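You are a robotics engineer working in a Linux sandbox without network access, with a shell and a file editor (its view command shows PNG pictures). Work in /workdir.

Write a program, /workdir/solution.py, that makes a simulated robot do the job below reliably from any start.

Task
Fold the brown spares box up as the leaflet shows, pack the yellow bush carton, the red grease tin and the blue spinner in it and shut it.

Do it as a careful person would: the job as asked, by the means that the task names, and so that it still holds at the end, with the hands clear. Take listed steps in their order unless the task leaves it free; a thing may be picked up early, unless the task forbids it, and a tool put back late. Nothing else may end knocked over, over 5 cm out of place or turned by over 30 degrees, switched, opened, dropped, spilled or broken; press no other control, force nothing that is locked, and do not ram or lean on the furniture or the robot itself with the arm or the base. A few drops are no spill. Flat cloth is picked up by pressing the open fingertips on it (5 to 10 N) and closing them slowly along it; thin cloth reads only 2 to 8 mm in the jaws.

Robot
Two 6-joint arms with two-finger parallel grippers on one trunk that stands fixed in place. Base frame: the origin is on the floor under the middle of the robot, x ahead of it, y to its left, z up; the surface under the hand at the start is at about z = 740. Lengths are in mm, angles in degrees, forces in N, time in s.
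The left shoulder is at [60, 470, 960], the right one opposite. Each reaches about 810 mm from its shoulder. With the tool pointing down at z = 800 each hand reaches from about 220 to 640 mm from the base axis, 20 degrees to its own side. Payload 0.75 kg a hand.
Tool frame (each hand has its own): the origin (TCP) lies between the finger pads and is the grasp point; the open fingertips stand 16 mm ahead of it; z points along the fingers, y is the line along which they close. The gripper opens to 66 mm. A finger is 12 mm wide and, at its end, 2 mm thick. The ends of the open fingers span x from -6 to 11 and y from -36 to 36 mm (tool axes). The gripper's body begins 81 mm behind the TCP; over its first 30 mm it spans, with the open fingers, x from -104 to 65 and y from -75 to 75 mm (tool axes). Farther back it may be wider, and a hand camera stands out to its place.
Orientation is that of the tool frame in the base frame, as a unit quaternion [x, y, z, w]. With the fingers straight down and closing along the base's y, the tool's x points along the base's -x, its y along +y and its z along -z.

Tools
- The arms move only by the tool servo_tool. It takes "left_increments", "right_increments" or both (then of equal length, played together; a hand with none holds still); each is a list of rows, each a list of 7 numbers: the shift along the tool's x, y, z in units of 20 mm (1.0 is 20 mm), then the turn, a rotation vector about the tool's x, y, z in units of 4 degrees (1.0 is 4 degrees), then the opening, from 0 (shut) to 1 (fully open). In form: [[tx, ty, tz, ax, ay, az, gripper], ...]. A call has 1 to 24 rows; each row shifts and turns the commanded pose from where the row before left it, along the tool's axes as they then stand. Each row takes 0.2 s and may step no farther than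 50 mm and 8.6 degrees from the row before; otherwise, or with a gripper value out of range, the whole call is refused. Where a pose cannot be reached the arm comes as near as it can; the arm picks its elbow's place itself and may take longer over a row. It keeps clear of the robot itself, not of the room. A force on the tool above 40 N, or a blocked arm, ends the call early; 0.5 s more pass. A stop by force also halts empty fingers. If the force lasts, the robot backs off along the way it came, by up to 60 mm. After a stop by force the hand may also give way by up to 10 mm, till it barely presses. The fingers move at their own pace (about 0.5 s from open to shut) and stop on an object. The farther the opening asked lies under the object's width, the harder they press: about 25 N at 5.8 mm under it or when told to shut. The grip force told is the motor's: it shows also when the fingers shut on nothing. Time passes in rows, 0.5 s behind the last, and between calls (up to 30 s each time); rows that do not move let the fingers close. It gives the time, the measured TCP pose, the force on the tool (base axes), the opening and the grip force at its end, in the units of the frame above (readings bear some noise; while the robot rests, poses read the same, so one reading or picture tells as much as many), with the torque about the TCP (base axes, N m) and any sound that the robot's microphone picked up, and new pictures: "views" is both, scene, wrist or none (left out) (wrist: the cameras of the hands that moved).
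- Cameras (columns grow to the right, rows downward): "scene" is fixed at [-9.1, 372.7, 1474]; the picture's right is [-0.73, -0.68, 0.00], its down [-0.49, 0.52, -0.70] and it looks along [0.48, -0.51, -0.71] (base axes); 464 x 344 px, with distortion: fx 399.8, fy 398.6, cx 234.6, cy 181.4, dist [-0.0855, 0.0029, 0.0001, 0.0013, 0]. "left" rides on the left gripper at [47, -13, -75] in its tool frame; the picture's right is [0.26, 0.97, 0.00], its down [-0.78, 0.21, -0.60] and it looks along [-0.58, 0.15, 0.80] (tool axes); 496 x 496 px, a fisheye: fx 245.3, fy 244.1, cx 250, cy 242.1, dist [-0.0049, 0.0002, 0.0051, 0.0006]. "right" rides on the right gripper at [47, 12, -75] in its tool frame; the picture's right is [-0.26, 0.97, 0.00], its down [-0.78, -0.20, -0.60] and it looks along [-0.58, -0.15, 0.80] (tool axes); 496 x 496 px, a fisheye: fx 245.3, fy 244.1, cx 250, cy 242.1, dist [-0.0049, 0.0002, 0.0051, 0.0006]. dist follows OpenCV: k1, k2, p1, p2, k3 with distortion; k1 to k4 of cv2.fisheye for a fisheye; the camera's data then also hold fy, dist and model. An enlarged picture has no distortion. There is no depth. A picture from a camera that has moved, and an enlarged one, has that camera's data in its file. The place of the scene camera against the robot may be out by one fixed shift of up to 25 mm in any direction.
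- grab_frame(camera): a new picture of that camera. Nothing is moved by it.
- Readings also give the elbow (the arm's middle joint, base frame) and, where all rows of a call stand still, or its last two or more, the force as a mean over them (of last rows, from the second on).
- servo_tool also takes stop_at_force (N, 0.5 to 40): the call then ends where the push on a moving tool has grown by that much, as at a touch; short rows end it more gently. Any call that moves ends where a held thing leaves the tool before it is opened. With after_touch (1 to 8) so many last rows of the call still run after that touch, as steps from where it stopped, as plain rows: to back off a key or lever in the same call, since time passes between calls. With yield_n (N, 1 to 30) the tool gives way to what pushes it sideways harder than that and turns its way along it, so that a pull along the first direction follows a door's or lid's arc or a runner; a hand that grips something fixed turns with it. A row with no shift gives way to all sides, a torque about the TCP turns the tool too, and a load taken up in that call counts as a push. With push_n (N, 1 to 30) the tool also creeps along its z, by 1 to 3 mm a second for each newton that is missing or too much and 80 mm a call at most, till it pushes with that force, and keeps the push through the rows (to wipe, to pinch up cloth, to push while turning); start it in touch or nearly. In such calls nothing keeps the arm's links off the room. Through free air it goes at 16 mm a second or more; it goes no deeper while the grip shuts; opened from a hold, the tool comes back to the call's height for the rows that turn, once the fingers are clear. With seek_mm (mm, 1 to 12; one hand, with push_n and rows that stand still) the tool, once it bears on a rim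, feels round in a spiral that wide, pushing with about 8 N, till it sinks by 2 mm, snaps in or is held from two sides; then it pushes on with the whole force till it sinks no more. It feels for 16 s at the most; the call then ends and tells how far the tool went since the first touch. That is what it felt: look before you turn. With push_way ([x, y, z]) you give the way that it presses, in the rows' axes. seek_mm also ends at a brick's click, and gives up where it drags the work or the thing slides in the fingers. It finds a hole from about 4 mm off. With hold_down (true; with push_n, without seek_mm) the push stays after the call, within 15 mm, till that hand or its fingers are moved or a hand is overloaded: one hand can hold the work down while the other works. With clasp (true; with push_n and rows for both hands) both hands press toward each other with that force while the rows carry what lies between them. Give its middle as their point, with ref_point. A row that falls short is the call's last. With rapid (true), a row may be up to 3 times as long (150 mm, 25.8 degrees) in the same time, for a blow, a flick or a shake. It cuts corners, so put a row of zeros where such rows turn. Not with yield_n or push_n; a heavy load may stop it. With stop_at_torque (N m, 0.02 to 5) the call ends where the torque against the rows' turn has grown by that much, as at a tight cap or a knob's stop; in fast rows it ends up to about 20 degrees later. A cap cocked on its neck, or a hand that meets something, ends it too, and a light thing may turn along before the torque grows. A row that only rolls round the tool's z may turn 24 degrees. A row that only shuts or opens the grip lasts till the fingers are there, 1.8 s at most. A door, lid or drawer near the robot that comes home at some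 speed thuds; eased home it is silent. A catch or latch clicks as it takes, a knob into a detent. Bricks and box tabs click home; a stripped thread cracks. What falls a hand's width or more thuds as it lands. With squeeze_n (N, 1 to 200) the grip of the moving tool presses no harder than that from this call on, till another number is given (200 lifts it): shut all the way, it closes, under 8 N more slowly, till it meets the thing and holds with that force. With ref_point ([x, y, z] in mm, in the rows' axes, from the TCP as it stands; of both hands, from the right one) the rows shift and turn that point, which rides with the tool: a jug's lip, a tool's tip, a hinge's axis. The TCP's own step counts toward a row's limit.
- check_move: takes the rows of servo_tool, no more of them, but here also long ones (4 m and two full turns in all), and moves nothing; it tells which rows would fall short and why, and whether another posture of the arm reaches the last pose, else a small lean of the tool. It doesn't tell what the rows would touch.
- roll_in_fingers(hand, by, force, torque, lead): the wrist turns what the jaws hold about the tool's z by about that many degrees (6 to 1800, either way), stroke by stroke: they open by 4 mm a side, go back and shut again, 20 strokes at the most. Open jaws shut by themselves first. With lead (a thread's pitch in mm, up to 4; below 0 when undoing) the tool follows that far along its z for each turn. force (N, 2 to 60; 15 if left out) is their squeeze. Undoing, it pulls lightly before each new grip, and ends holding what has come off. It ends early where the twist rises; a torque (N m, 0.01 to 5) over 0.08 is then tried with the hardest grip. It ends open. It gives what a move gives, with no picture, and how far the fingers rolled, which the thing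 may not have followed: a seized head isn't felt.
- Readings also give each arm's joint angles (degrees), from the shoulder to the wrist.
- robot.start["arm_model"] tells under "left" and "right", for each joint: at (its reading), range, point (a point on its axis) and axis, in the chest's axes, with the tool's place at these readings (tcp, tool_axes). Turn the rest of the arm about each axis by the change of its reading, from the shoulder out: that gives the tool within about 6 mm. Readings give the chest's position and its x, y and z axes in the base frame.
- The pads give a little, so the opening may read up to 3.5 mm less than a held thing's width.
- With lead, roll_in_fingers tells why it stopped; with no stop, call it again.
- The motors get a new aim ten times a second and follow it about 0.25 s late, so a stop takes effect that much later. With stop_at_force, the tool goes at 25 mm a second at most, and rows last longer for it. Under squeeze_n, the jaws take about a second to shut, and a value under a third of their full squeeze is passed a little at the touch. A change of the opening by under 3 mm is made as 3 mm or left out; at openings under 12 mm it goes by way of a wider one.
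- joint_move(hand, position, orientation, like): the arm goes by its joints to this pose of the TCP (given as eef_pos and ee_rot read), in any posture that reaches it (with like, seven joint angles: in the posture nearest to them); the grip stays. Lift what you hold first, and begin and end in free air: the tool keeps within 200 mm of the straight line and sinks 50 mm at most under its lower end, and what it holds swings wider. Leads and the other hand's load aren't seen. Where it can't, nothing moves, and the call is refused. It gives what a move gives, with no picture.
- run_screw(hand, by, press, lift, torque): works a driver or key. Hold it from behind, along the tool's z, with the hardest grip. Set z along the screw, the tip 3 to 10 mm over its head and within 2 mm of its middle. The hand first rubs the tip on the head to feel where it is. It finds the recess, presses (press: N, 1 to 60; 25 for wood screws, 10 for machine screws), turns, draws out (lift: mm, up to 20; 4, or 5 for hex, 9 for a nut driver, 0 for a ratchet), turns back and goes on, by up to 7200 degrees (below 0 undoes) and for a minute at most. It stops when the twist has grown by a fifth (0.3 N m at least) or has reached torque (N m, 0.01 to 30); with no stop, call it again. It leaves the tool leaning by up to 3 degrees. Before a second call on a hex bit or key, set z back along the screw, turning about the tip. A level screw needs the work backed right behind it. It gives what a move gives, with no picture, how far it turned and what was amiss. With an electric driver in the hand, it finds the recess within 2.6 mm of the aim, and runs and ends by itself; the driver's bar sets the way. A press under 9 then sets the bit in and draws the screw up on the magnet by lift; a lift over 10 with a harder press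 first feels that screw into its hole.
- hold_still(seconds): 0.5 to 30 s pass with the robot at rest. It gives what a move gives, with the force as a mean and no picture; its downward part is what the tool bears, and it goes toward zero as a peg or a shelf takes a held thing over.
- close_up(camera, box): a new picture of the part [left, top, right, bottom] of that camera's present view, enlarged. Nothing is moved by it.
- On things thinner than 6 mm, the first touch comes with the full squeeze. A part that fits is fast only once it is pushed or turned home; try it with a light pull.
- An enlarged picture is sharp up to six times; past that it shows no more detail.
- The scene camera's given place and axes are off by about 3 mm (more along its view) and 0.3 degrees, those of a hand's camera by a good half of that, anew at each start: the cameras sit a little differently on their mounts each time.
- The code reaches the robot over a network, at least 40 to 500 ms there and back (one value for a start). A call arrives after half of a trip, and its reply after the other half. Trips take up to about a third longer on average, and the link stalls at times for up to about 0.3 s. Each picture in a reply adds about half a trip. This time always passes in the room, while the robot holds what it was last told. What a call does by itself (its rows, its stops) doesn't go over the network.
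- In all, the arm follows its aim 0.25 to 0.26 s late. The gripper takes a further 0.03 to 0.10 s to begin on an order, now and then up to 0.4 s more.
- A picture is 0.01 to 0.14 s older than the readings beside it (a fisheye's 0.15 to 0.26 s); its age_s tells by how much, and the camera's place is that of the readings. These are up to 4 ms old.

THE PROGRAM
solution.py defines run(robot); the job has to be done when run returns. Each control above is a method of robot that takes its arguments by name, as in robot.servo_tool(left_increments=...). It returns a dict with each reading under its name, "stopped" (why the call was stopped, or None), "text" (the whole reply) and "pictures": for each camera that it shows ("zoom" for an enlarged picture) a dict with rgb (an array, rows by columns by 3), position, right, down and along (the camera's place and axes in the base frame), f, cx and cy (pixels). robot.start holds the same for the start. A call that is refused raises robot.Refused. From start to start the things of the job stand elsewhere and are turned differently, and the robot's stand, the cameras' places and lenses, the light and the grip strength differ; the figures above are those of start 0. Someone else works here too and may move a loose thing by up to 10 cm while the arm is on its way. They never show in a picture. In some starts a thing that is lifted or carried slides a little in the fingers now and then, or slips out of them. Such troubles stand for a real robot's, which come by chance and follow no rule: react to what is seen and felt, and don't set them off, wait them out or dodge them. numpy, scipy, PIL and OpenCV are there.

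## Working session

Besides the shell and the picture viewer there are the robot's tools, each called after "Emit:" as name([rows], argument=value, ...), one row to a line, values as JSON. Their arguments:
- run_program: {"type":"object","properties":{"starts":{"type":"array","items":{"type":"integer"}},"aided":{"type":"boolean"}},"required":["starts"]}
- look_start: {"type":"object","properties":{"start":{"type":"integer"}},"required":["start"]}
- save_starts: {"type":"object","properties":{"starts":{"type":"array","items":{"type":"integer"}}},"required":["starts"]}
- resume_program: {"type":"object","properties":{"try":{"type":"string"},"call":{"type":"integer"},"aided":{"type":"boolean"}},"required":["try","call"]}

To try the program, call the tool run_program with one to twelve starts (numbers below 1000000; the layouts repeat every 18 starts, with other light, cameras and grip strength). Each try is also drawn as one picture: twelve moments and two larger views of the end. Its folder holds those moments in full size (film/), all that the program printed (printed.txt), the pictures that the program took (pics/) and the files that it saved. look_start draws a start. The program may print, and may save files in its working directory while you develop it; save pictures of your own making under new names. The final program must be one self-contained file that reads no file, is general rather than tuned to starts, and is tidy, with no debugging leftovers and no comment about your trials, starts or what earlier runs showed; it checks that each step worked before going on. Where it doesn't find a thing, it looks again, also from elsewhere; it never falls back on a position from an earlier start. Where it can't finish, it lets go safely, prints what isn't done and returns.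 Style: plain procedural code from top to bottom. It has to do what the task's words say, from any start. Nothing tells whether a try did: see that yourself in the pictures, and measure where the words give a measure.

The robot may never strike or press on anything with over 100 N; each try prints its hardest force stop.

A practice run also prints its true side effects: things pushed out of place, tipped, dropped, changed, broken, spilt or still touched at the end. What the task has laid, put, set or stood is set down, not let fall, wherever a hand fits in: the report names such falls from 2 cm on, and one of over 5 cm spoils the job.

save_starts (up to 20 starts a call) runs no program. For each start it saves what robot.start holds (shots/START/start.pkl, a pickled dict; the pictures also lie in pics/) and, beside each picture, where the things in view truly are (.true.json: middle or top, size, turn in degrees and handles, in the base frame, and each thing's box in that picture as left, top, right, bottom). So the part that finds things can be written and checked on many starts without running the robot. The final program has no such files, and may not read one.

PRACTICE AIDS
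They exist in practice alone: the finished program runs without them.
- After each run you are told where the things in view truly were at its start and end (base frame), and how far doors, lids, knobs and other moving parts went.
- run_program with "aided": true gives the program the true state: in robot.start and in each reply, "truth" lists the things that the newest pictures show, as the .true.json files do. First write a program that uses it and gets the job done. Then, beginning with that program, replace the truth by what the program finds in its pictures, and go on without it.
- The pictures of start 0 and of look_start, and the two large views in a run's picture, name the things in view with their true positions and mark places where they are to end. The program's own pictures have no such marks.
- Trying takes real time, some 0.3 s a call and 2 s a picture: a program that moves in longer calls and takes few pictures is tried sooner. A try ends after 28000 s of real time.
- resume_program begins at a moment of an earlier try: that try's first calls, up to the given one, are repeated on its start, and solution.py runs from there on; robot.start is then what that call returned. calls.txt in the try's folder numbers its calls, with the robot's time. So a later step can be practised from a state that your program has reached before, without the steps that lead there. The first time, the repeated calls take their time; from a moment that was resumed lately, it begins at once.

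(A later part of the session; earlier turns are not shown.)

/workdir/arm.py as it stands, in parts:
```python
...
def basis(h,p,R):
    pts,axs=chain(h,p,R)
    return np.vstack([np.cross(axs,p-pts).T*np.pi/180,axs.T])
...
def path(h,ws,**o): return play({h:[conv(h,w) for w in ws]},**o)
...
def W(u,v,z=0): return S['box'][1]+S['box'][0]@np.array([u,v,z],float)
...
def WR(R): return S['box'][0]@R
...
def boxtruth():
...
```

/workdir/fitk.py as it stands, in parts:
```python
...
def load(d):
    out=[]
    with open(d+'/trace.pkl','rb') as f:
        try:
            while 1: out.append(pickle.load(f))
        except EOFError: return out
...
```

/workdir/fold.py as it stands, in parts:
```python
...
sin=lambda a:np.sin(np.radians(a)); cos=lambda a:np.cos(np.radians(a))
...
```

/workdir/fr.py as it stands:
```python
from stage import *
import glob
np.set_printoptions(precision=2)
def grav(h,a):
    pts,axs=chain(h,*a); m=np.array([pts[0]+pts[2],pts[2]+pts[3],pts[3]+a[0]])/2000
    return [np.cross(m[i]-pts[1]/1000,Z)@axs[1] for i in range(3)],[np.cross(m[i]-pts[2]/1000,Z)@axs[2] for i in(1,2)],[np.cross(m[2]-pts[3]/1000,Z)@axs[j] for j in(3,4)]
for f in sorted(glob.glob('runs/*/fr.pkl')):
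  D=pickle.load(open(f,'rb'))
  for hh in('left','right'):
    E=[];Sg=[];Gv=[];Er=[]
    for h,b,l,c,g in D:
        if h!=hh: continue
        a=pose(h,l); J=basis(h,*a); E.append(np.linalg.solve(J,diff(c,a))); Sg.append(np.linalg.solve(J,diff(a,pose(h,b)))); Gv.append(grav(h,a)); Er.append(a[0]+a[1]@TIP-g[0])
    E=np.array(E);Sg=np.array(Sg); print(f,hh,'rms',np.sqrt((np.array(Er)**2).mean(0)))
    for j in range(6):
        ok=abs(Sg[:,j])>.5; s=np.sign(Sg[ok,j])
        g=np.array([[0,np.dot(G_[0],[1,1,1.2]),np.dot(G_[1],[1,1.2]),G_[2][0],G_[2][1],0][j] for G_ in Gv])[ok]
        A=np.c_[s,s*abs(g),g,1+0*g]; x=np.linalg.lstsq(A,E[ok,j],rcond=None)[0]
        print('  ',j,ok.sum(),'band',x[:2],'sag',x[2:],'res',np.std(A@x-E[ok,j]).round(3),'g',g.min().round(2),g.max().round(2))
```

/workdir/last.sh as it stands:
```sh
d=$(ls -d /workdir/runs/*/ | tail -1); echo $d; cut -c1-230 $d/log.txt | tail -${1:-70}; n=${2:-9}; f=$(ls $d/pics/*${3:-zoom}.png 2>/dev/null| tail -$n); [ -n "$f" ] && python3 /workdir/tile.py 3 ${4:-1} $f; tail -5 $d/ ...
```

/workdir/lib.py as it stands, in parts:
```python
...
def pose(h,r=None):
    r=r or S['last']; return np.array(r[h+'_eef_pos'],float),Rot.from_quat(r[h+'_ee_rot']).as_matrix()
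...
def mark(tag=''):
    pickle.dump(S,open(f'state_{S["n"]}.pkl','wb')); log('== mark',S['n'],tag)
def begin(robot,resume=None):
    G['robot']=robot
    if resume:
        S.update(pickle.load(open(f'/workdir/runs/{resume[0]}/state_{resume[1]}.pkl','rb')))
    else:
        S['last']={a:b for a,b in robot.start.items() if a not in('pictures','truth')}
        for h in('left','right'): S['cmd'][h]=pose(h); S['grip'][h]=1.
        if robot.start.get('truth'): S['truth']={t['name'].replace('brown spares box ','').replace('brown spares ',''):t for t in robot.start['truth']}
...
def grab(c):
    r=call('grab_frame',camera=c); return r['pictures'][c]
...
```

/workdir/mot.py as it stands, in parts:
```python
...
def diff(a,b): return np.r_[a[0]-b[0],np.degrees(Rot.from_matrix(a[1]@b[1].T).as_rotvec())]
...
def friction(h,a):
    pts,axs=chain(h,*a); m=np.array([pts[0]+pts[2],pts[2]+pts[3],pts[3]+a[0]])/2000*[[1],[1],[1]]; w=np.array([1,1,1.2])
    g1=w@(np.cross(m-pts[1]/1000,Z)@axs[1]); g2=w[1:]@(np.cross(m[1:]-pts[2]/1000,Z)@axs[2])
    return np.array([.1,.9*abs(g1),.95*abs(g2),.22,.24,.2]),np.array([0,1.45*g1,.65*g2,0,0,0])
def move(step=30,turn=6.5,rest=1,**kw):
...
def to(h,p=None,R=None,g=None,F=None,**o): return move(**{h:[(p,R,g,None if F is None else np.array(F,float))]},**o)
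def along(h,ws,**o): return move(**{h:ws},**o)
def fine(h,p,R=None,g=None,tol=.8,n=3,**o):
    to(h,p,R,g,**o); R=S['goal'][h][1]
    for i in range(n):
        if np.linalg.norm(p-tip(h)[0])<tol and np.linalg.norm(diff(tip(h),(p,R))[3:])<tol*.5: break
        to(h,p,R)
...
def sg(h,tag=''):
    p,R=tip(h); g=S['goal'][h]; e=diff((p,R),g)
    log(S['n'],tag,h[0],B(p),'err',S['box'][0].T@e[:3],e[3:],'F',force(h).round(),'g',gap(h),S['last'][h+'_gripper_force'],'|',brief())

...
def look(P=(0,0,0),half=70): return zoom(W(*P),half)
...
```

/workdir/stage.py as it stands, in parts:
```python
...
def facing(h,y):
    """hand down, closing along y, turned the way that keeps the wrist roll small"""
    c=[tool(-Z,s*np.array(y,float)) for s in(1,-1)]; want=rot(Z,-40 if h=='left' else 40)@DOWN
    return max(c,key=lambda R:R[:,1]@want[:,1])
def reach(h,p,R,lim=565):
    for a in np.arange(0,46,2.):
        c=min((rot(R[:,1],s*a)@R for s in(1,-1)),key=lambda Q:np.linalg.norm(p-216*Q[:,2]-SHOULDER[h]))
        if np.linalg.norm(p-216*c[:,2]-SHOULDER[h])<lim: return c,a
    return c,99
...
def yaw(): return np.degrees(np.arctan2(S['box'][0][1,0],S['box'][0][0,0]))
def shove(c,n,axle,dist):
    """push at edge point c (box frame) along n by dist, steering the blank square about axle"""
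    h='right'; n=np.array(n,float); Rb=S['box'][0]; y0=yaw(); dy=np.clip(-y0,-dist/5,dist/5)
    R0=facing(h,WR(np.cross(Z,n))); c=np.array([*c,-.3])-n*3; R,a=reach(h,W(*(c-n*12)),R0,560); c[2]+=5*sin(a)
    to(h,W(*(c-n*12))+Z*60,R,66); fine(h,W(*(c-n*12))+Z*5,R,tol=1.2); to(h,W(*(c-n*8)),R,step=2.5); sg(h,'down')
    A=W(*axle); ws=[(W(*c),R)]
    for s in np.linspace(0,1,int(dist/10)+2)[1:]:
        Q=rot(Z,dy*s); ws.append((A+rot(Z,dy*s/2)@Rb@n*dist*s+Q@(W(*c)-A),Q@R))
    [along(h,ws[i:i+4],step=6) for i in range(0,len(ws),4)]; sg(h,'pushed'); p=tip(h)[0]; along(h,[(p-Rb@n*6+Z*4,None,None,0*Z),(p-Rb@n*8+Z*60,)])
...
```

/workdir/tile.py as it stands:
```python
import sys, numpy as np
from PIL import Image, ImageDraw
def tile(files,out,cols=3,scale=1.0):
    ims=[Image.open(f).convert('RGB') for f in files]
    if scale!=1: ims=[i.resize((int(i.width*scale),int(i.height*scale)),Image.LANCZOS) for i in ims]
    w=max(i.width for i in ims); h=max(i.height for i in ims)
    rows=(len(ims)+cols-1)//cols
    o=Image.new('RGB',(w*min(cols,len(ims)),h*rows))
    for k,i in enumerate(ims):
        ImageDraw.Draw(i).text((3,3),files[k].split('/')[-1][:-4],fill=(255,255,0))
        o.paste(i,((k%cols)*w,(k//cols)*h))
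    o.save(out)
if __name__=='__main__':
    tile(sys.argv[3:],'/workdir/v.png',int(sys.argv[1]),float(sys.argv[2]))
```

Emit:
run_program(starts=[11,4], aided=true)

```text
start 11: the program ran to its end; ended at 243 s after 106 calls; force stops 0; side effects: none; picture: runs/029_start11/film.png
truly, at the start (base frame, mm): brown spares box middle [402.0, -103.0, 749.0], turned -180.0 degrees; yellow bush carton middle [435.0, 186.0, 758.0], turned -17.0 degrees; brown spares box inside top [402.0, -105.0, 751.0], turned -180.0 degrees; red grease tin middle [329.0, 254.0, 755.0], turned -84.0 degrees; blue spinner middle [360.0, 171.0, 758.0], turned -111.0 degrees; brown spares box right side middle [295.0, -103.0, 749.0], turned to -0.0 degrees (shut 90.0, open 0.0); black work board middle [402.0, -150.0, 744.0], turned -90.0 degrees; brown spares box right front ear middle [295.0, 9.0, 749.0], turned to -0.0 degrees (shut 90.0, open 0.0); brown spares box front wall middle [402.0, 9.0, 749.0], turned to -0.0 degrees (shut 90.0, open 0.0); brown spares box right back ear middle [295.0, -215.0, 749.0], turned to 0.0 degrees (shut 90.0, open 0.0); brown spares box back wall middle [402.0, -216.0, 749.0], turned to -0.0 degrees (shut 90.0, open 0.0); brown spares box wall top middle [402.0, 38.0, 749.0], turned to 0.0 degrees (shut 90.0, open 0.0); brown spares box left side middle [509.0, -103.0, 749.0], turned to -0.0 degrees (shut 90.0, open 0.0); brown spares box inner wall middle [402.0, 66.0, 749.0], turned to 0.0 degrees (shut 90.0, open 0.0); brown spares box left front ear middle [509.0, 9.0, 749.0], turned to -0.0 degrees (shut 90.0, open 0.0); purple plug middle [493.0, 341.0, 746.0], turned 90.0 degrees
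truly, at the end (base frame, mm): brown spares box middle [402.0, -103.0, 749.0], turned -180.0 degrees; yellow bush carton middle [435.0, 186.0, 758.0], turned -17.0 degrees; brown spares box inside top [402.0, -105.0, 751.0], turned -180.0 degrees; red grease tin middle [329.0, 254.0, 755.0], turned -84.0 degrees; blue spinner middle [360.0, 171.0, 758.0], turned -111.0 degrees; white plug middle [493.0, 425.0, 746.0], turned 90.0 degrees; red plug middle [493.0, 383.0, 746.0], turned 90.0 degrees; purple plug middle [493.0, 341.0, 746.0], turned 90.0 degrees; brown spares box left back ear middle [509.0, -215.0, 749.0], turned to 0.0 degrees (shut 90.0, open 0.0); brown spares box back wall middle [402.0, -216.0, 749.0], turned to -0.0 degrees (shut 90.0, open 0.0); brown spares box left lid wing middle [499.0, -326.0, 749.0], turned to 0.0 degrees (shut 90.0, open 0.0); brown spares box lid middle [402.0, -323.0, 749.0], turned to 0.0 degrees (shut 90.0, open 0.0); white lead middle [612.0, 425.0, 743.0]; red lead middle [612.0, 383.0, 743.0]; black work board middle [402.0, -150.0, 744.0], turned -90.0 degrees; purple lead middle [612.0, 340.0, 743.0]
truly, parts that move: brown spares box right side turns from 90 (shut) to 0 (open) degrees: -0 at the start, -0 to -0 on the way, -0 at the end; brown spares box right front ear turns from 90 (shut) to 0 (open) degrees: -0 at the start, -0 to -0 on the way, -0 at the end; brown spares box front wall turns from 90 (shut) to 0 (open) degrees: -0 at the start, -0 to -0 on the way, -0 at the end; brown spares box right back ear turns from 90 (shut) to 0 (open) degrees: 0 at the start, 0 to 0 on the way, 0 at the end; brown spares box back wall turns from 90 (shut) to 0 (open) degrees: -0 at the start, -0 to -0 on the way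, -0 at the end; brown spares box wall top turns from 90 (shut) to 0 (open) degrees: 0 at the start, 0 to 0 on the way, 0 at the end; brown spares box left side turns from 90 (shut) to 0 (open) degrees: -0 at the start, -0 to -0 on the way, -0 at the end; brown spares box inner wall turns from 90 (shut) to 0 (open) degrees: 0 at the start, 0 to 0 on the way, 0 at the end

start 4: the program ran to its end; ended at 219 s after 106 calls; force stops 0; side effects: none; picture: runs/029_start4/film.png
truly, at the start (base frame, mm): brown spares box middle [457.0, -78.0, 749.0], turned 179.0 degrees; yellow bush carton middle [623.0, 227.0, 758.0], turned 3.0 degrees; brown spares box inside top [457.0, -79.0, 751.0], turned 179.0 degrees; red grease tin middle [438.0, 184.0, 758.0], turned 123.0 degrees; blue spinner middle [319.0, 104.0, 758.0], turned 116.0 degrees; brown spares box right side middle [350.0, -77.0, 749.0], turned to -0.0 degrees (shut 90.0, open 0.0); brown spares box right back ear middle [349.0, -189.0, 749.0], turned to 0.0 degrees (shut 90.0, open 0.0); brown spares box right front ear middle [351.0, 36.0, 749.0], turned to -0.0 degrees (shut 90.0, open 0.0); black work board middle [456.0, -124.0, 744.0], turned -91.0 degrees; brown spares box inner wall middle [458.0, 92.0, 749.0], turned to 0.0 degrees (shut 90.0, open 0.0); brown spares box wall top middle [458.0, 63.0, 749.0], turned to -0.0 degrees (shut 90.0, open 0.0); brown spares box back wall middle [456.0, -190.0, 749.0], turned to -0.0 degrees (shut 90.0, open 0.0); brown spares box front wall middle [458.0, 35.0, 749.0], turned to -0.0 degrees (shut 90.0, open 0.0); brown spares box right lid wing middle [358.0, -299.0, 749.0], turned to 0.0 degrees (shut 90.0, open 0.0);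 brown spares box lid middle [455.0, -297.0, 749.0], turned to 0.0 degrees (shut 90.0, open 0.0); brown spares box left side middle [564.0, -79.0, 749.0], turned to -0.0 degrees (shut 90.0, open 0.0)
truly, at the end (base frame, mm): brown spares box middle [457.0, -78.0, 749.0], turned 179.0 degrees; yellow bush carton middle [623.0, 227.0, 758.0], turned 3.0 degrees; brown spares box inside top [457.0, -79.0, 751.0], turned 179.0 degrees; red grease tin middle [438.0, 184.0, 758.0], turned 123.0 degrees; blue spinner middle [319.0, 104.0, 758.0], turned 116.0 degrees; white plug middle [543.0, 425.0, 746.0], turned 90.0 degrees; red plug middle [543.0, 383.0, 746.0], turned 90.0 degrees; purple plug middle [543.0, 341.0, 746.0], turned 90.0 degrees; brown spares box lid middle [455.0, -297.0, 749.0], turned to 0.0 degrees (shut 90.0, open 0.0); brown spares box back wall middle [456.0, -190.0, 749.0], turned to -0.0 degrees (shut 90.0, open 0.0); brown spares box left lid wing middle [552.0, -301.0, 749.0], turned to 0.0 degrees (shut 90.0, open 0.0); brown spares box right lid wing middle [358.0, -299.0, 749.0], turned to 0.0 degrees (shut 90.0, open 0.0); brown spares box left back ear middle [563.0, -190.0, 749.0], turned to 0.0 degrees (shut 90.0, open 0.0); brown spares box right back ear middle [349.0, -189.0, 749.0], turned to 0.0 degrees (shut 90.0, open 0.0); black work board middle [456.0, -124.0, 744.0], turned -91.0 degrees; brown spares box lid flap middle [454.0, -399.0, 749.0], turned to 0.0 degrees (shut 90.0, open 0.0)
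truly, parts that move: brown spares box right side turns from 90 (shut) to 0 (open) degrees: -0 at the start, -0 to -0 on the way, -0 at the end; brown spares box right back ear turns from 90 (shut) to 0 (open) degrees: 0 at the start, 0 to 0 on the way, 0 at the end; brown spares box right front ear turns from 90 (shut) to 0 (open) degrees: -0 at the start, -0 to -0 on the way, -0 at the end; brown spares box inner wall turns from 90 (shut) to 0 (open) degrees: 0 at the start, 0 to 0 on the way, 0 at the end; brown spares box wall top turns from 90 (shut) to 0 (open) degrees: -0 at the start, -0 to -0 on the way, -0 at the end; brown spares box back wall turns from 90 (shut) to 0 (open) degrees: -0 at the start, -0 to -0 on the way, -0 at the end; brown spares box front wall turns from 90 (shut) to 0 (open) degrees: -0 at the start, -0 to -0 on the way, -0 at the end; brown spares box right lid wing turns from 90 (shut) to 0 (open) degrees: 0 at the start, 0 to 0 on the way, 0 at the end
```

```bash
cd /workdir && python3 fr.py; cut -c1-200 runs/029_start11/log.txt | head
```

```text
runs/029_start11/fr.pkl left rms [2.75 5.67 4.8 ]
   0 62 band [0.03 0.  ] sag [ 0.  -1.3] res 0.614 g 0 0
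   1 71 band [0.18 0.75] sag [-0.26 -0.84] res 0.747 g -1.21 -0.5
   2 72 band [-0.64  2.6 ] sag [13.88  4.64] res 0.824 g -0.56 -0.36
   3 70 band [ 0.17 -4.4 ] sag [1.37 0.98] res 0.873 g -0.06 0.03
   4 68 band [0.25 3.48] sag [-5.99  2.09] res 1.001 g -0.05 0.06
   5 68 band [0.02 0.  ] sag [ 0.   -1.95] res 1.139 g 0 0
runs/029_start11/fr.pkl right rms [0.85 0.73 2.03]
   0 61 band [0.1 0. ] sag [0.   0.05] res 0.105 g 0 0
   1 69 band [0.09 0.76] sag [ 1.15 -0.09] res 0.196 g -1.16 -0.45
   2 71 band [0.16 0.63] sag [-0.4  -0.43] res 0.302 g -0.55 -0.4
   3 67 band [0.17 0.12] sag [ 6.32 -0.06] res 0.174 g -0.04 0.07
   4 71 band [0.17 2.23] sag [ 0.98 -0.15] res 0.246 g -0.05 0.04
   5 73 band [0.21 0.  ] sag [0.   0.06] res 0.25 g 0 0
runs/029_start4/fr.pkl left rms [3.48 5.52 5.17]
   0 57 band [0.05 0.  ] sag [ 0.   -1.43] res 0.647 g 0 0
   1 74 band [0.11 0.8 ] sag [-0.18 -0.91] res 0.808 g -1.21 -0.5
   2 71 band [-0.38  2.21] sag [14.28  4.98] res 0.92 g -0.56 -0.37
   3 71 band [ 0.19 -0.98] sag [-0.18  1.05] res 0.92 g -0.06 0.03
   4 71 band [0.16 6.74] sag [-8.46  2.16] res 1.119 g -0.05 0.06
   5 69 band [-0.05  0.  ] sag [ 0.   -2.17] res 1.234 g 0 0
runs/029_start4/fr.pkl right rms [1.03 1.06 1.96]
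   0 60 band [0.15 0.  ] sag [0.   0.01] res 0.11 g 0 0
   1 69 band [0.23 0.58] sag [ 1.01 -0.18] res 0.188 g -1.17 -0.46
   2 71 band [0.26 0.37] sag [ 0.33 -0.14] res 0.303 g -0.55 -0.4
   3 68 band [0.14 1.83] sag [ 4.81 -0.02] res 0.141 g -0.04 0.07
   4 71 band [0.16 2.34] sag [ 1.48 -0.02] res 0.24 g -0.05 0.04
   5 70 band [0.16 0.  ] sag [0.   0.01] res 0.228 g 0 0
   >> 16 left hand out of reach, approached as far as the arm can: row 1 (row 1: joint 5 at its end (1 is at the shoulder); short by 10.0 mm and 2.0 degrees)
```

```bash
cd /workdir && cat > fr2.py <<'E'
from stage import *
import glob
np.set_printoptions(precision=2)
exec(open('fr.py').read().split('for f in')[0].split('np.set_printoptions(precision=2)')[1])
from PIL import Image, ImageDraw
im=Image.new('RGB',(1500,800),'white'); d=ImageDraw.Draw(im)
for k,f in enumerate(sorted(glob.glob('runs/*/fr.pkl'))):
    D=pickle.load(open(f,'rb'))
    for h,b,l,c,g in D:
        if h!='right': continue
        a=pose(h,l); J=basis(h,*a); e=np.linalg.solve(J,diff(c,a)); dq=np.linalg.solve(J,diff(a,pose(h,b))); G_=grav(h,a); bd,sag=friction(h,a)
        slow=l['time']-b['time']; q=l[h+'_joint angles']
        for i,(j,x) in enumerate(((1,dq[1]/5),(2,dq[2]/8),(1,(np.dot(G_[0],[1,1,1.2])+.8)/.4),(2,(q[3]-80)/50),(4,dq[4]/8))):
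            X0=150+300*i; Y0=200+400*k; y=e[j]-(sag[j] if i<2 else 0)+(0 if i<2 or i==4 else .6)
            d.line([X0-140,Y0,X0+140,Y0],fill='gray'); d.line([X0,Y0-190,X0,Y0+190],fill='gray')
            col=('red' if dq[j]>0 else 'blue') if i in(2,3) else ('green' if slow>1.6 else 'black')
            if abs(dq[j])>.5 or i in(0,1,4): d.ellipse([X0+x*130-2,Y0-y*130-2,X0+x*130+2,Y0-y*130+2],fill=col)
im.save('v.png')
E
python3 fr2.py
```

```text
(no output)
```

View /workdir/v.png

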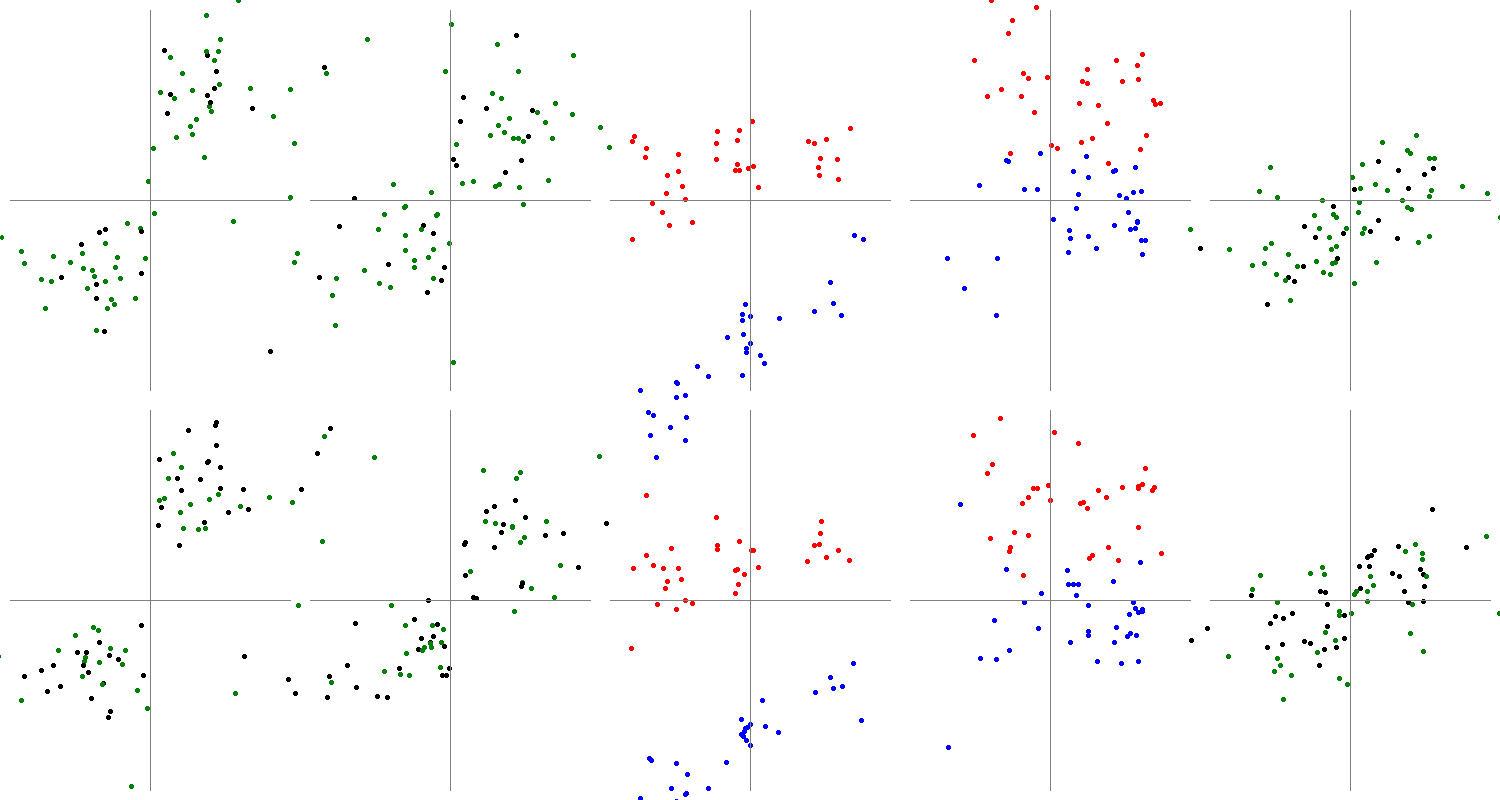

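```bash
cd /workdir && python3 - <<'E'
s=open('mot.py').read()
s=s.replace("return np.array([.1,.9*abs(g1),.95*abs(g2),.22,.24,.2]),np.array([0,1.45*g1,.65*g2,0,0,0])","return np.array([.12,.16+.67*abs(g1),.2+.52*abs(g2),.18,.22,.19]),np.array([0,1.08*g1-.13,.58*g2,0,0,0])")
open('mot.py','w').write(s)
s=open('stage.py').read()
s=s[:s.index('def shove')]+'''
MID=-75j
def slid(t,q,c,d,n=8):
    """box place t and heading q (complex) after its edge point c has been pushed by d"""
    for i in range(n):
        r=q*(c-MID); p=t+q*c; q=q*np.exp(1j*(np.conj(r)*d/n).imag/(155**2+abs(r)**2)); t=p+d/n-q*c
    return t,q
def square(goal=390+0j):
    h='right'
    for k in range(9):
        t=complex(*S['box'][1][:2]); q=np.exp(1j*np.radians(yaw())); log('box',S['box'][1],yaw()); e=goal-t
        if abs(e.real)<9 and e.imag<12 and abs(yaw())<2.5: return True
        cost=lambda t,q:(t-goal).real**2+((t-goal).imag*(.4 if (t-goal).imag<0 else 1))**2+(300*np.angle(q))**2
        spots=[(-343j,1j)]+[(complex(s*u,v),-s) for s in(-1,1) for u,v in((120,-235),(130.8,-120),(132.3,-70),(132.3,-20),(132.3,40))]
        _,c,n,d=min(((cost(*slid(t,q,c,d)),c,n,d) for c,n in spots for a in np.radians(np.arange(-24,25,4)) for L in np.arange(8,141,6) for d in[q*n*np.exp(1j*a)*L]),key=lambda r:r[0])
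        log('   push',c,np.round(d),'expect',np.round(slid(t,q,c,d)[0]),np.degrees(np.angle(slid(t,q,c,d)[1])))
        n=WR(np.array([n.real,n.imag,0.])); d=np.array([d.real,d.imag,0]); p=W(c.real,c.imag,0)
        R0=rot(np.cross(n,Z),5)@facing(h,n); y=R0[:,1]*np.sign(R0[:,1]@n); R,a=reach(h,p+y*33,R0,560); p=p+y*33+Z*(6*sin(a)-.4)
        to(h,p-n*14+Z*60,R,66); fine(h,p-n*14+Z*4,R,tol=1.2); along(h,[(p-n*12,R),(p-n*3,R)],step=3); sg(h,'down')
        for s in np.linspace(0,1,int(np.linalg.norm(d)/25)+2)[1:]: to(h,p+d*s,R,step=4); sg(h,'  pushed')
        along(h,[(p+d-n*6+Z*4,R),(p+d-n*8+Z*60,R)]); boxtruth()
'''
open('stage.py','w').write(s)
E
cat > solution.py <<'E'
import sys; sys.path.insert(0,'/workdir')
from stage import *
def run(robot):
    begin(robot,('023_start11',56)); grab('scene'); G['quiet']=1
    square(450-103j); square(); to('right',[330,-200,950],DOWN); look(); boxtruth(); mark()
E
```

```text
(no output)
```

Emit:
resume_program(try="023_start11", call=56, aided=true)

```text
start 11: the program ran to its end; ended at 273 s after 75 calls; force stops 0; side effects: none; picture: runs/030_start11/film.png
truly, at the start (base frame, mm): brown spares box middle [402.0, -103.0, 749.0], turned -180.0 degrees; yellow bush carton middle [435.0, 186.0, 758.0], turned -17.0 degrees; brown spares box inside top [402.0, -105.0, 751.0], turned -180.0 degrees; red grease tin middle [329.0, 254.0, 755.0], turned -84.0 degrees; blue spinner middle [360.0, 171.0, 758.0], turned -111.0 degrees; brown spares box right side middle [295.0, -103.0, 749.0], turned to -0.0 degrees (shut 90.0, open 0.0); black work board middle [402.0, -150.0, 744.0], turned -90.0 degrees; brown spares box right front ear middle [295.0, 9.0, 749.0], turned to -0.0 degrees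 (shut 90.0, open 0.0); brown spares box front wall middle [402.0, 9.0, 749.0], turned to -0.0 degrees (shut 90.0, open 0.0); brown spares box right back ear middle [295.0, -215.0, 749.0], turned to 0.0 degrees (shut 90.0, open 0.0); brown spares box back wall middle [402.0, -216.0, 749.0], turned to -0.0 degrees (shut 90.0, open 0.0); brown spares box wall top middle [402.0, 38.0, 749.0], turned to 0.0 degrees (shut 90.0, open 0.0); brown spares box left side middle [509.0, -103.0, 749.0], turned to -0.0 degrees (shut 90.0, open 0.0); brown spares box inner wall middle [402.0, 66.0, 749.0], turned to 0.0 degrees (shut 90.0, open 0.0); brown spares box left front ear middle [509.0, 9.0, 749.0], turned to -0.0 degrees (shut 90.0, open 0.0); purple plug middle [493.0, 341.0, 746.0], turned 90.0 degrees
truly, at the end (base frame, mm): brown spares box middle [393.0, -7.0, 750.0], turned 179.0 degrees; yellow bush carton middle [296.0, 446.0, 750.0], turned -90.0 degrees; brown spares box inside top [393.0, -8.0, 751.0], turned 179.0 degrees; red grease tin middle [299.0, 371.0, 750.0], turned -81.0 degrees; blue spinner middle [298.0, 288.0, 750.0], turned -110.0 degrees; brown spares box right lid wing middle [293.0, -228.0, 750.0], turned to -0.0 degrees (shut 90.0, open 0.0); brown spares box lid middle [390.0, -226.0, 750.0], turned to 0.0 degrees (shut 90.0, open 0.0); brown spares box right back ear middle [284.0, -117.0, 750.0], turned to 0.0 degrees (shut 90.0, open 0.0); black work board middle [402.0, -150.0, 744.0], turned -90.0 degrees; brown spares box back wall middle [391.0, -119.0, 750.0], turned to -0.0 degrees (shut 90.0, open 0.0); brown spares box lid flap middle [388.0, -328.0, 750.0], turned to -0.0 degrees (shut 90.0, open 0.0); brown spares box left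 lid wing middle [487.0, -231.0, 750.0], turned to 0.0 degrees (shut 90.0, open 0.0); brown spares box inner wall middle [396.0, 163.0, 750.0], turned to 0.0 degrees (shut 90.0, open 0.0); brown spares box left back ear middle [498.0, -120.0, 750.0], turned to 0.0 degrees (shut 90.0, open 0.0); brown spares box wall top middle [395.0, 135.0, 750.0], turned to 0.0 degrees (shut 90.0, open 0.0); brown spares box right front ear middle [288.0, 107.0, 750.0], turned to 0.0 degrees (shut 90.0, open 0.0)
truly, parts that move: brown spares box right side turns from 90 (shut) to 0 (open) degrees: -0 at the start, -0 to -0 on the way, 0 at the end; brown spares box right front ear turns from 90 (shut) to 0 (open) degrees: -0 at the start, -0 to -0 on the way, 0 at the end; brown spares box front wall turns from 90 (shut) to 0 (open) degrees: -0 at the start, -0 to -0 on the way, 0 at the end; brown spares box right back ear turns from 90 (shut) to 0 (open) degrees: 0 at the start, 0 to 0 on the way, 0 at the end; brown spares box back wall turns from 90 (shut) to 0 (open) degrees: -0 at the start, -0 to -0 on the way, -0 at the end; brown spares box wall top turns from 90 (shut) to 0 (open) degrees: 0 at the start, 0 to 0 on the way, 0 at the end; brown spares box left side turns from 90 (shut) to 0 (open) degrees: -0 at the start, -0 to -0 on the way, -0 at the end; brown spares box inner wall turns from 90 (shut) to 0 (open) degrees: 0 at the start, 0 to 0 on the way, 0 at the end
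```

```bash
cd /workdir && ./last.sh 50 3
```

```text
/workdir/runs/030_start11/
box [ 402.  -103.4  749.5] -0.013421831077826268
   push (-132.3-70j) (50-3j) expect (452-106j) 0.30015846000730806
62 down r [-103.1  -70.5    2.3] err [-0.6 -0.5 -0.2] [ 0.2 -0.1  0.2] F [-5. -8.  3.] g 66.0 0.0 | box[-0.  0.  0.] y0 t0 
63   pushed r [-84.  -70.9   2. ] err [-1.2  0.3 -0.4] [-0.2  0.  -0.2] F [-6. -6.  4.] g 66.0 0.1 | box[17.  0.  1.] y0 t0 
64   pushed r [-66.4 -71.4   3.1] err [-0.2  0.9  0.6] [-0.1  0.1 -0.1] F [-7. -6.  3.] g 66.0 0.1 | box[34.  0.  1.] y0 t0 
65   pushed r [-50.9 -74.8   2.5] err [-1.4 -1.3  0. ] [-0.1  0.2 -0.2] F [-7. -6.  2.] g 66.0 0.0 | box[50. -1.  1.] y0 t0 
box [ 451.6 -104.4  749.5] 0.45835095814678883
box [ 451.6 -104.4  749.5] 0.45835095814678883
   push (130.8-120j) (-64+23j) expect (387-82j) 0.7018028344075926
72 down r [ 100.6 -120.5    2.7] err [-0.3 -0.5 -0.2] [-0.   0.3  0.1] F [20.  9. -5.] g 66.0 0.0 | box[0. 0. 1.] y0 t0 
73   pushed r [  76.9 -111.     5.3] err [0.3 1.3 2.4] [ 0.4 -0.4 -0.2] F [18.  8. -5.] g 66.0 0.1 | box[0. 0. 1.] y0 t0 
74   pushed r [  55.5 -104.1    5.3] err [0.1 0.4 2.4] [ 0.1 -0.1 -0.3] F [16.  8. -6.] g 66.0 0.1 | box[-1.  0.  1.] y0 t0 
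75   pushed r [ 35.5 -98.    5.1] err [ 1.5 -1.2  2.2] [ 0.2 -0.2 -0.3] F [14.  8. -5.] g 66.0 0.0 | box[-2.  1.  1.] y0 t0 
box [ 449.6 -103.4  749.5] 0.45835095814678883
   push (130.8-120j) (-64+23j) expect (385-81j) 0.7018028344075926
81 down r [ 100.6 -118.7    3.8] err [-0.3  1.3  0.9] [ 0.1  0.2 -0.5] F [20.  9. -6.] g 66.0 0.0 | box[0. 0. 1.] y0 t0 
82   pushed r [  78.5 -111.6    4.9] err [1.8 0.6 2. ] [ 0.3 -0.4 -0.6] F [18.  9. -6.] g 66.0 0.0 | box[-1.  0.  1.] y0 t0 
83   pushed r [  56.3 -104.8    5.1] err [ 0.9 -0.3  2.2] [ 0.4 -0.2 -0.5] F [17.  7. -5.] g 66.0 0.0 | box[-3.  1.  1.] y0 t0 
84   pushed r [ 33.9 -94.4   5. ] err [-0.1  2.3  2.1] [-0.1 -0.3  0.1] F [15.  8. -5.] g 66.0 0.0 | box[-5.  2.  1.] y0 t0 
box [ 444.6 -101.4  749.5] 0.45835095814678883
   push (130.8-120j) (-58+21j) expect (386-81j) 0.6784399806870098
91 down r [ 100.9 -119.8    3.1] err [-0.1  0.2  0.4] [ 0.2  0.1 -0.3] F [22.  9. -7.] g 66.0 0.1 | box[0. 0. 1.] y0 t0 
92   pushed r [  78.7 -112.4    4.1] err [0.2 0.5 1.4] [-0.2  0.   0.1] F [18.  9. -6.] g 66.0 0.1 | box[-14.   1.   1.] y-1 t0 
93   pushed r [  61.4 -105.2    4.7] err [2.3 0.7 2. ] [ 0.4 -0.4 -0.4] F [17.  9. -5.] g 66.0 0.2 | box[-16.   1.   1.] y-2 t0 
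94   pushed r [ 40.2 -97.    4.8] err [0.5 1.8 2.1] [ 0.4 -0.4 -0.2] F [15.  8. -6.] g 66.0 0.0 | box[-17.   2.   1.] y-2 t0 
box [ 427.6 -100.4  749.5] -1.7746864013243657
   push (130.8-120j) (-40+19j) expect (386-83j) -1.0234310860661784
101 down r [ 100.  -118.7    3.2] err [-0.9  1.3  0.7] [ 0.1  0.1 -0.2] F [17.  9. -6.] g 66.0 0.0 | box[0. 0. 1.] y-2 t0 
102   pushed r [  77.8 -110.7    3.2] err [-0.   0.4  0.8] [ 0.2 -0.2 -0.2] F [16.  8. -5.] g 66.0 0.1 | box[-15.  -0.   1.] y-4 t0 
103   pushed r [  58.2 -101.9    3.2] err [0.5 0.2 0.8] [ 0.2 -0.3 -0.1] F [14.  9. -6.] g 66.0 0.1 | box[-32.   0.   1.] y-6 t0 
box [396.  -98.6 749.5] -5.8143111183313145
   push (-0-343j) (43+88j) expect (403-9j) 0.19249374582142614
109 down r [  -0.8 -312.2    3.7] err [-0.8  0.9  1.2] [-0.  -0.2 -0.5] F [-4. -1.  2.] g 66.0 0.2 | box[ 0. -0.  1.] y-6 t0 
110   pushed r [   7.5 -287.     2.1] err [-0.9  0.1 -0.4] [-0.2  0.2 -0.4] F [-8. -2.  3.] g 66.0 0.0 | box[ 1. 24.  1.] y-5 t0 
111   pushed r [  15.4 -265.     2.5] err [-1.4 -0.9  0. ] [-0.2  0.3 -0.4] F [-8. -3.  2.] g 66.0 0.1 | box[ 1. 46.  0.] y-4 t0 
112   pushed r [  25.8 -241.5    2.7] err [ 0.6 -0.4  0.2] [ 0.1  0.2 -0.2] F [-8. -4.  3.] g 66.0 0.0 | box[ 1. 69.  1.] y-3 t0 
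113   pushed r [  32.4 -218.4    2. ] err [-1.1 -0.4 -0.5] [0.  0.3 0. ] F [-9. -4.  2.] g 66.0 0.0 | box[-0. 91.  1.] y-2 t0 
box [404.6  -7.3 749.5] -2.1453050213192655
   push (132.3-20j) (-13+6j) expect (391-5j) -0.2465863401512759
119 down r [102.4 -19.6   7. ] err [-0.   0.4  1.4] [ 0.  -0.   0.1] F [19. 13. -8.] g 66.0 0.1 | box[0. 0. 1.] y-2 t0 
120   pushed r [ 88.7 -14.5   8.6] err [ 2.  -0.2  3. ] [ 0.1 -0.3  0.1] F [17. 13. -8.] g 66.0 0.2 | box[-1.  0.  1.] y-2 t0 
box [403.8  -7.2 749.5] -2.2324880341108235
   push (132.3-20j) (-13+6j) expect (390-5j) -0.3337693529428349
126 down r [102.5 -19.9   5.7] err [0.1 0.1 0.1] [-0.3  0.1  0.1] F [20. 13. -6.] g 66.0 0.1 | box[0. 0. 1.] y-2 t0 
127   pushed r [ 88.1 -15.1   7.3] err [ 1.4 -0.7  1.7] [ 0.1 -0.  -0.2] F [18. 13. -7.] g 66.0 0.0 | box[-11.  -0.   1.] y-1 t0 
box [393.2  -6.6 749.5] -0.6583509581467887
== mark 131 
```

```bash
cd /workdir && cat > fr3.py <<'E'
from stage import *
import glob,sys
np.set_printoptions(precision=2)
S.update(pickle.load(open('/workdir/runs/015_start11/state_25.pkl','rb')))
f=open(sys.argv[1]+'/trace.pkl','rb'); L=[]
while 1:
    try: L.append(pickle.load(f))
    except EOFError: break
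h='right'; prev=None
for n,ps,cmd,last in L:
    a=pose(h,last); J=basis(h,*a)
    if prev is not None and h in ps and n>int(sys.argv[2]) and n<int(sys.argv[3]):
        e=np.linalg.solve(J,diff(cmd[h],a)); dq=np.linalg.solve(J,diff(a,prev)); b,sag=friction(h,a)
        print(n,'dq',dq[1:5],'lead',e[1:5],'model',(sag+np.sign(dq)*b)[1:5],'L',np.linalg.norm(a[0]-200*a[1][:,2]-SHOULDER[h]).round(),np.array(last[h+'_joint angles'])[[1,3]])
    prev=a
E
python3 fr3.py runs/030_start11 61 105 | grep -v "dq \[ *-\?[0-9][0-9]\." 
```

```text
62 dq [ 1.19 -0.94  0.19 -0.71] lead [-0.15 -0.94  0.08  0.68] model [-0.31 -0.55  0.18 -0.22] L 371.0 [ 26.2 115.6]
63 dq [ 1.63 -3.19  0.11  1.81] lead [-0.27 -0.9   0.34  0.5 ] model [-0.32 -0.57  0.18  0.22] L 384.0 [ 27.8 112.6]
64 dq [ 1.23 -2.78  0.55  1.42] lead [-0.35 -0.57  0.26  0.02] model [-0.33 -0.58  0.18  0.22] L 395.0 [ 29.  109.9]
65 dq [ 1.11 -2.06  0.46  0.83] lead [-0.2  -0.84  0.05  0.11] model [-0.34 -0.58  0.18  0.22] L 403.0 [ 30.  107.9]
66 dq [-7.87 -1.51  0.78  9.38] lead [-1.66 -0.63 -0.14 -0.11] model [-1.78 -0.64  0.18  0.22] L 404.0 [ 21.5 107.6]
68 dq [ 5.26  0.98  0.83 -5.76] lead [-0.25 -0.82 -0.03  0.09] model [-0.48  0.17  0.18 -0.22] L 572.0 [58.8 49.7]
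69 dq [ 0.09 -0.16 -0.48 -0.03] lead [-0.13 -1.61 -0.13  0.55] model [-0.48 -0.73 -0.18 -0.22] L 572.0 [58.9 49.7]
70 dq [ 0.5  -1.61  0.02  0.97] lead [-0.46 -0.74  0.2  -0.08] model [-0.49 -0.73  0.18  0.22] L 575.0 [59.4 48. ]
71 dq [-0.81  1.68  0.26 -1.1 ] lead [-1.99 -0.83 -0.02  0.3 ] model [-2.48  0.17  0.18 -0.22] L 572.0 [58.7 49.6]
72 dq [-1.56  4.04 -0.01 -2.2 ] lead [-2.63  0.45  0.09 -0.61] model [-2.45  0.17 -0.18 -0.22] L 564.0 [56.9 54. ]
73 dq [-4.54  8.55  0.38 -4.96] lead [-2.05 -0.33 -0.04 -0.09] model [-2.38  0.17  0.18 -0.22] L 544.0 [52.  63.4]
74 dq [-2.83  5.67  0.14 -2.72] lead [-1.97 -0.04  0.1  -0.16] model [-2.32  0.17  0.18 -0.22] L 529.0 [48.9 69.6]
75 dq [-2.62  5.3   0.33 -2.96] lead [-1.92 -0.05  0.06 -0.03] model [-2.26  0.17  0.18 -0.22] L 514.0 [46.1 75.2]
76 dq [-3.15 -6.23 -0.59  9.68] lead [-2.38 -0.26 -0.08 -0.1 ] model [-2.27 -0.71 -0.18  0.22] L 527.0 [42.  70.4]
78 dq [ 5.16  1.33  0.41 -6.55] lead [-0.39 -0.41  0.02  0.11] model [-0.48  0.17  0.18 -0.22] L 571.0 [58.6 50.1]
79 dq [ 0.16 -0.36 -0.12  0.17] lead [-0.46 -0.94 -0.22  0.38] model [-0.48 -0.73 -0.18  0.22] L 572.0 [58.8 49.7]
80 dq [ 0.06 -0.55  0.13  0.44] lead [-1.05 -0.63 -0.38  0.09] model [-0.48 -0.73  0.18  0.22] L 573.0 [58.8 49.2]
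81 dq [-2.13  5.01  0.13 -2.87] lead [-2.55  0.53  0.   -0.61] model [-2.45  0.17  0.18 -0.22] L 563.0 [56.5 54.7]
82 dq [-4.2   8.19  0.3  -4.79] lead [-2.24  0.14 -0.02 -0.27] model [-2.38  0.17  0.18 -0.22] L 544.0 [51.9 63.6]
83 dq [-3.07  6.13  0.37 -3.09] lead [-1.93 -0.15 -0.11  0.06] model [-2.32  0.17  0.18 -0.22] L 527.0 [48.6 70.2]
84 dq [-2.36  4.72 -0.24 -2.37] lead [-2.08  0.3   0.02 -0.3 ] model [-2.26  0.17 -0.18 -0.22] L 514.0 [46.  75.4]
85 dq [-3.5  -5.53 -0.35  9.08] lead [-2.27 -0.52 -0.02  0.22] model [-2.26 -0.71 -0.18  0.22] L 525.0 [41.8 71. ]
87 dq [ 5.15  1.01 -0.15 -6.02] lead [-0.55  0.09 -0.16 -0.3 ] model [-0.48  0.17 -0.18 -0.22] L 572.0 [58.6 49.9]
88 dq [ 0.09 -1.02  0.01  0.21] lead [-1.13  0.22  0.3  -0.55] model [-0.48 -0.73  0.18  0.22] L 573.0 [58.6 49.1]
89 dq [-0.09  0.17  0.38 -0.05] lead [-2.01  0.89  0.05 -0.75] model [-2.49  0.17  0.18 -0.22] L 573.0 [58.6 49.1]
90 dq [ 0.03  1.93 -0.29 -1.11] lead [-2.26 -0.33 -0.14  0.17] model [-0.48  0.17 -0.18 -0.22] L 569.0 [58.6 51. ]
91 dq [-2.24  3.91  0.38 -2.1 ] lead [-2.39  0.13 -0.06 -0.22] model [-2.44  0.17  0.18 -0.22] L 562.0 [56.3 55.1]
92 dq [-3.47  6.77 -0.24 -3.23] lead [-2.46  0.58  0.04 -0.72] model [-2.38  0.17 -0.18 -0.22] L 546.0 [52.3 62.8]
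93 dq [-2.93  5.72  0.63 -3.65] lead [-2.17  0.19 -0.03 -0.34] model [-2.33  0.17  0.18 -0.22] L 531.0 [49.3 68.7]
94 dq [-2.5   4.99  0.2  -2.55] lead [-1.92 -0.08 -0.03  0.09] model [-2.27  0.17  0.18 -0.22] L 517.0 [46.7 74. ]
95 dq [-3.09 -6.7  -0.4   9.92] lead [-2.27 -0.04 -0.19 -0.05] model [-2.28 -0.72 -0.18  0.22] L 531.0 [42.6 68.9]
96 dq [  7.07 -12.82  -2.02   7.  ] lead [-0.14 -1.43 -0.19  0.7 ] model [-0.46 -0.73 -0.18  0.22] L 556.0 [48.9 57.7]
97 dq [ 5.81 -0.19 -0.04 -5.45] lead [-0.45 -0.43  0.28 -0.36] model [-0.47 -0.71 -0.18 -0.22] L 554.0 [53.9 59.2]
98 dq [-0.04  0.22  0.29 -0.31] lead [-0.4  -0.22  0.11 -0.17] model [-2.41  0.17  0.18 -0.22] L 553.0 [53.9 59.3]
99 dq [ 0.08  0.05 -0.22  0.15] lead [-0.43 -0.92 -0.14  0.24] model [-0.47  0.17 -0.18  0.22] L 553.0 [54.  59.3]
100 dq [ 0.04 -0.59  0.32  0.31] lead [-0.72 -0.56 -0.1  -0.04] model [-0.47 -0.71  0.18  0.22] L 555.0 [54.  58.7]
101 dq [-1.76  4.48 -0.02 -2.69] lead [-2.3   0.15  0.   -0.3 ] model [-2.37  0.17 -0.18 -0.22] L 544.0 [52.1 63.5]
102 dq [-3.07  6.13  0.2  -3.44] lead [-2.08 -0.14  0.04  0.04] model [-2.31  0.17  0.18 -0.22] L 528.0 [48.9 70. ]
103 dq [-2.13  4.27  0.1  -2.29] lead [-2.05 -0.09  0.16  0.15] model [-2.26  0.17  0.18 -0.22] L 516.0 [46.6 74.4]
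104 dq [-3.76 -5.46 -0.28  9.34] lead [-1.91 -1.05 -0.09  0.44] model [-2.26 -0.71 -0.18  0.22] L 527.0 [42.  70.5]
```

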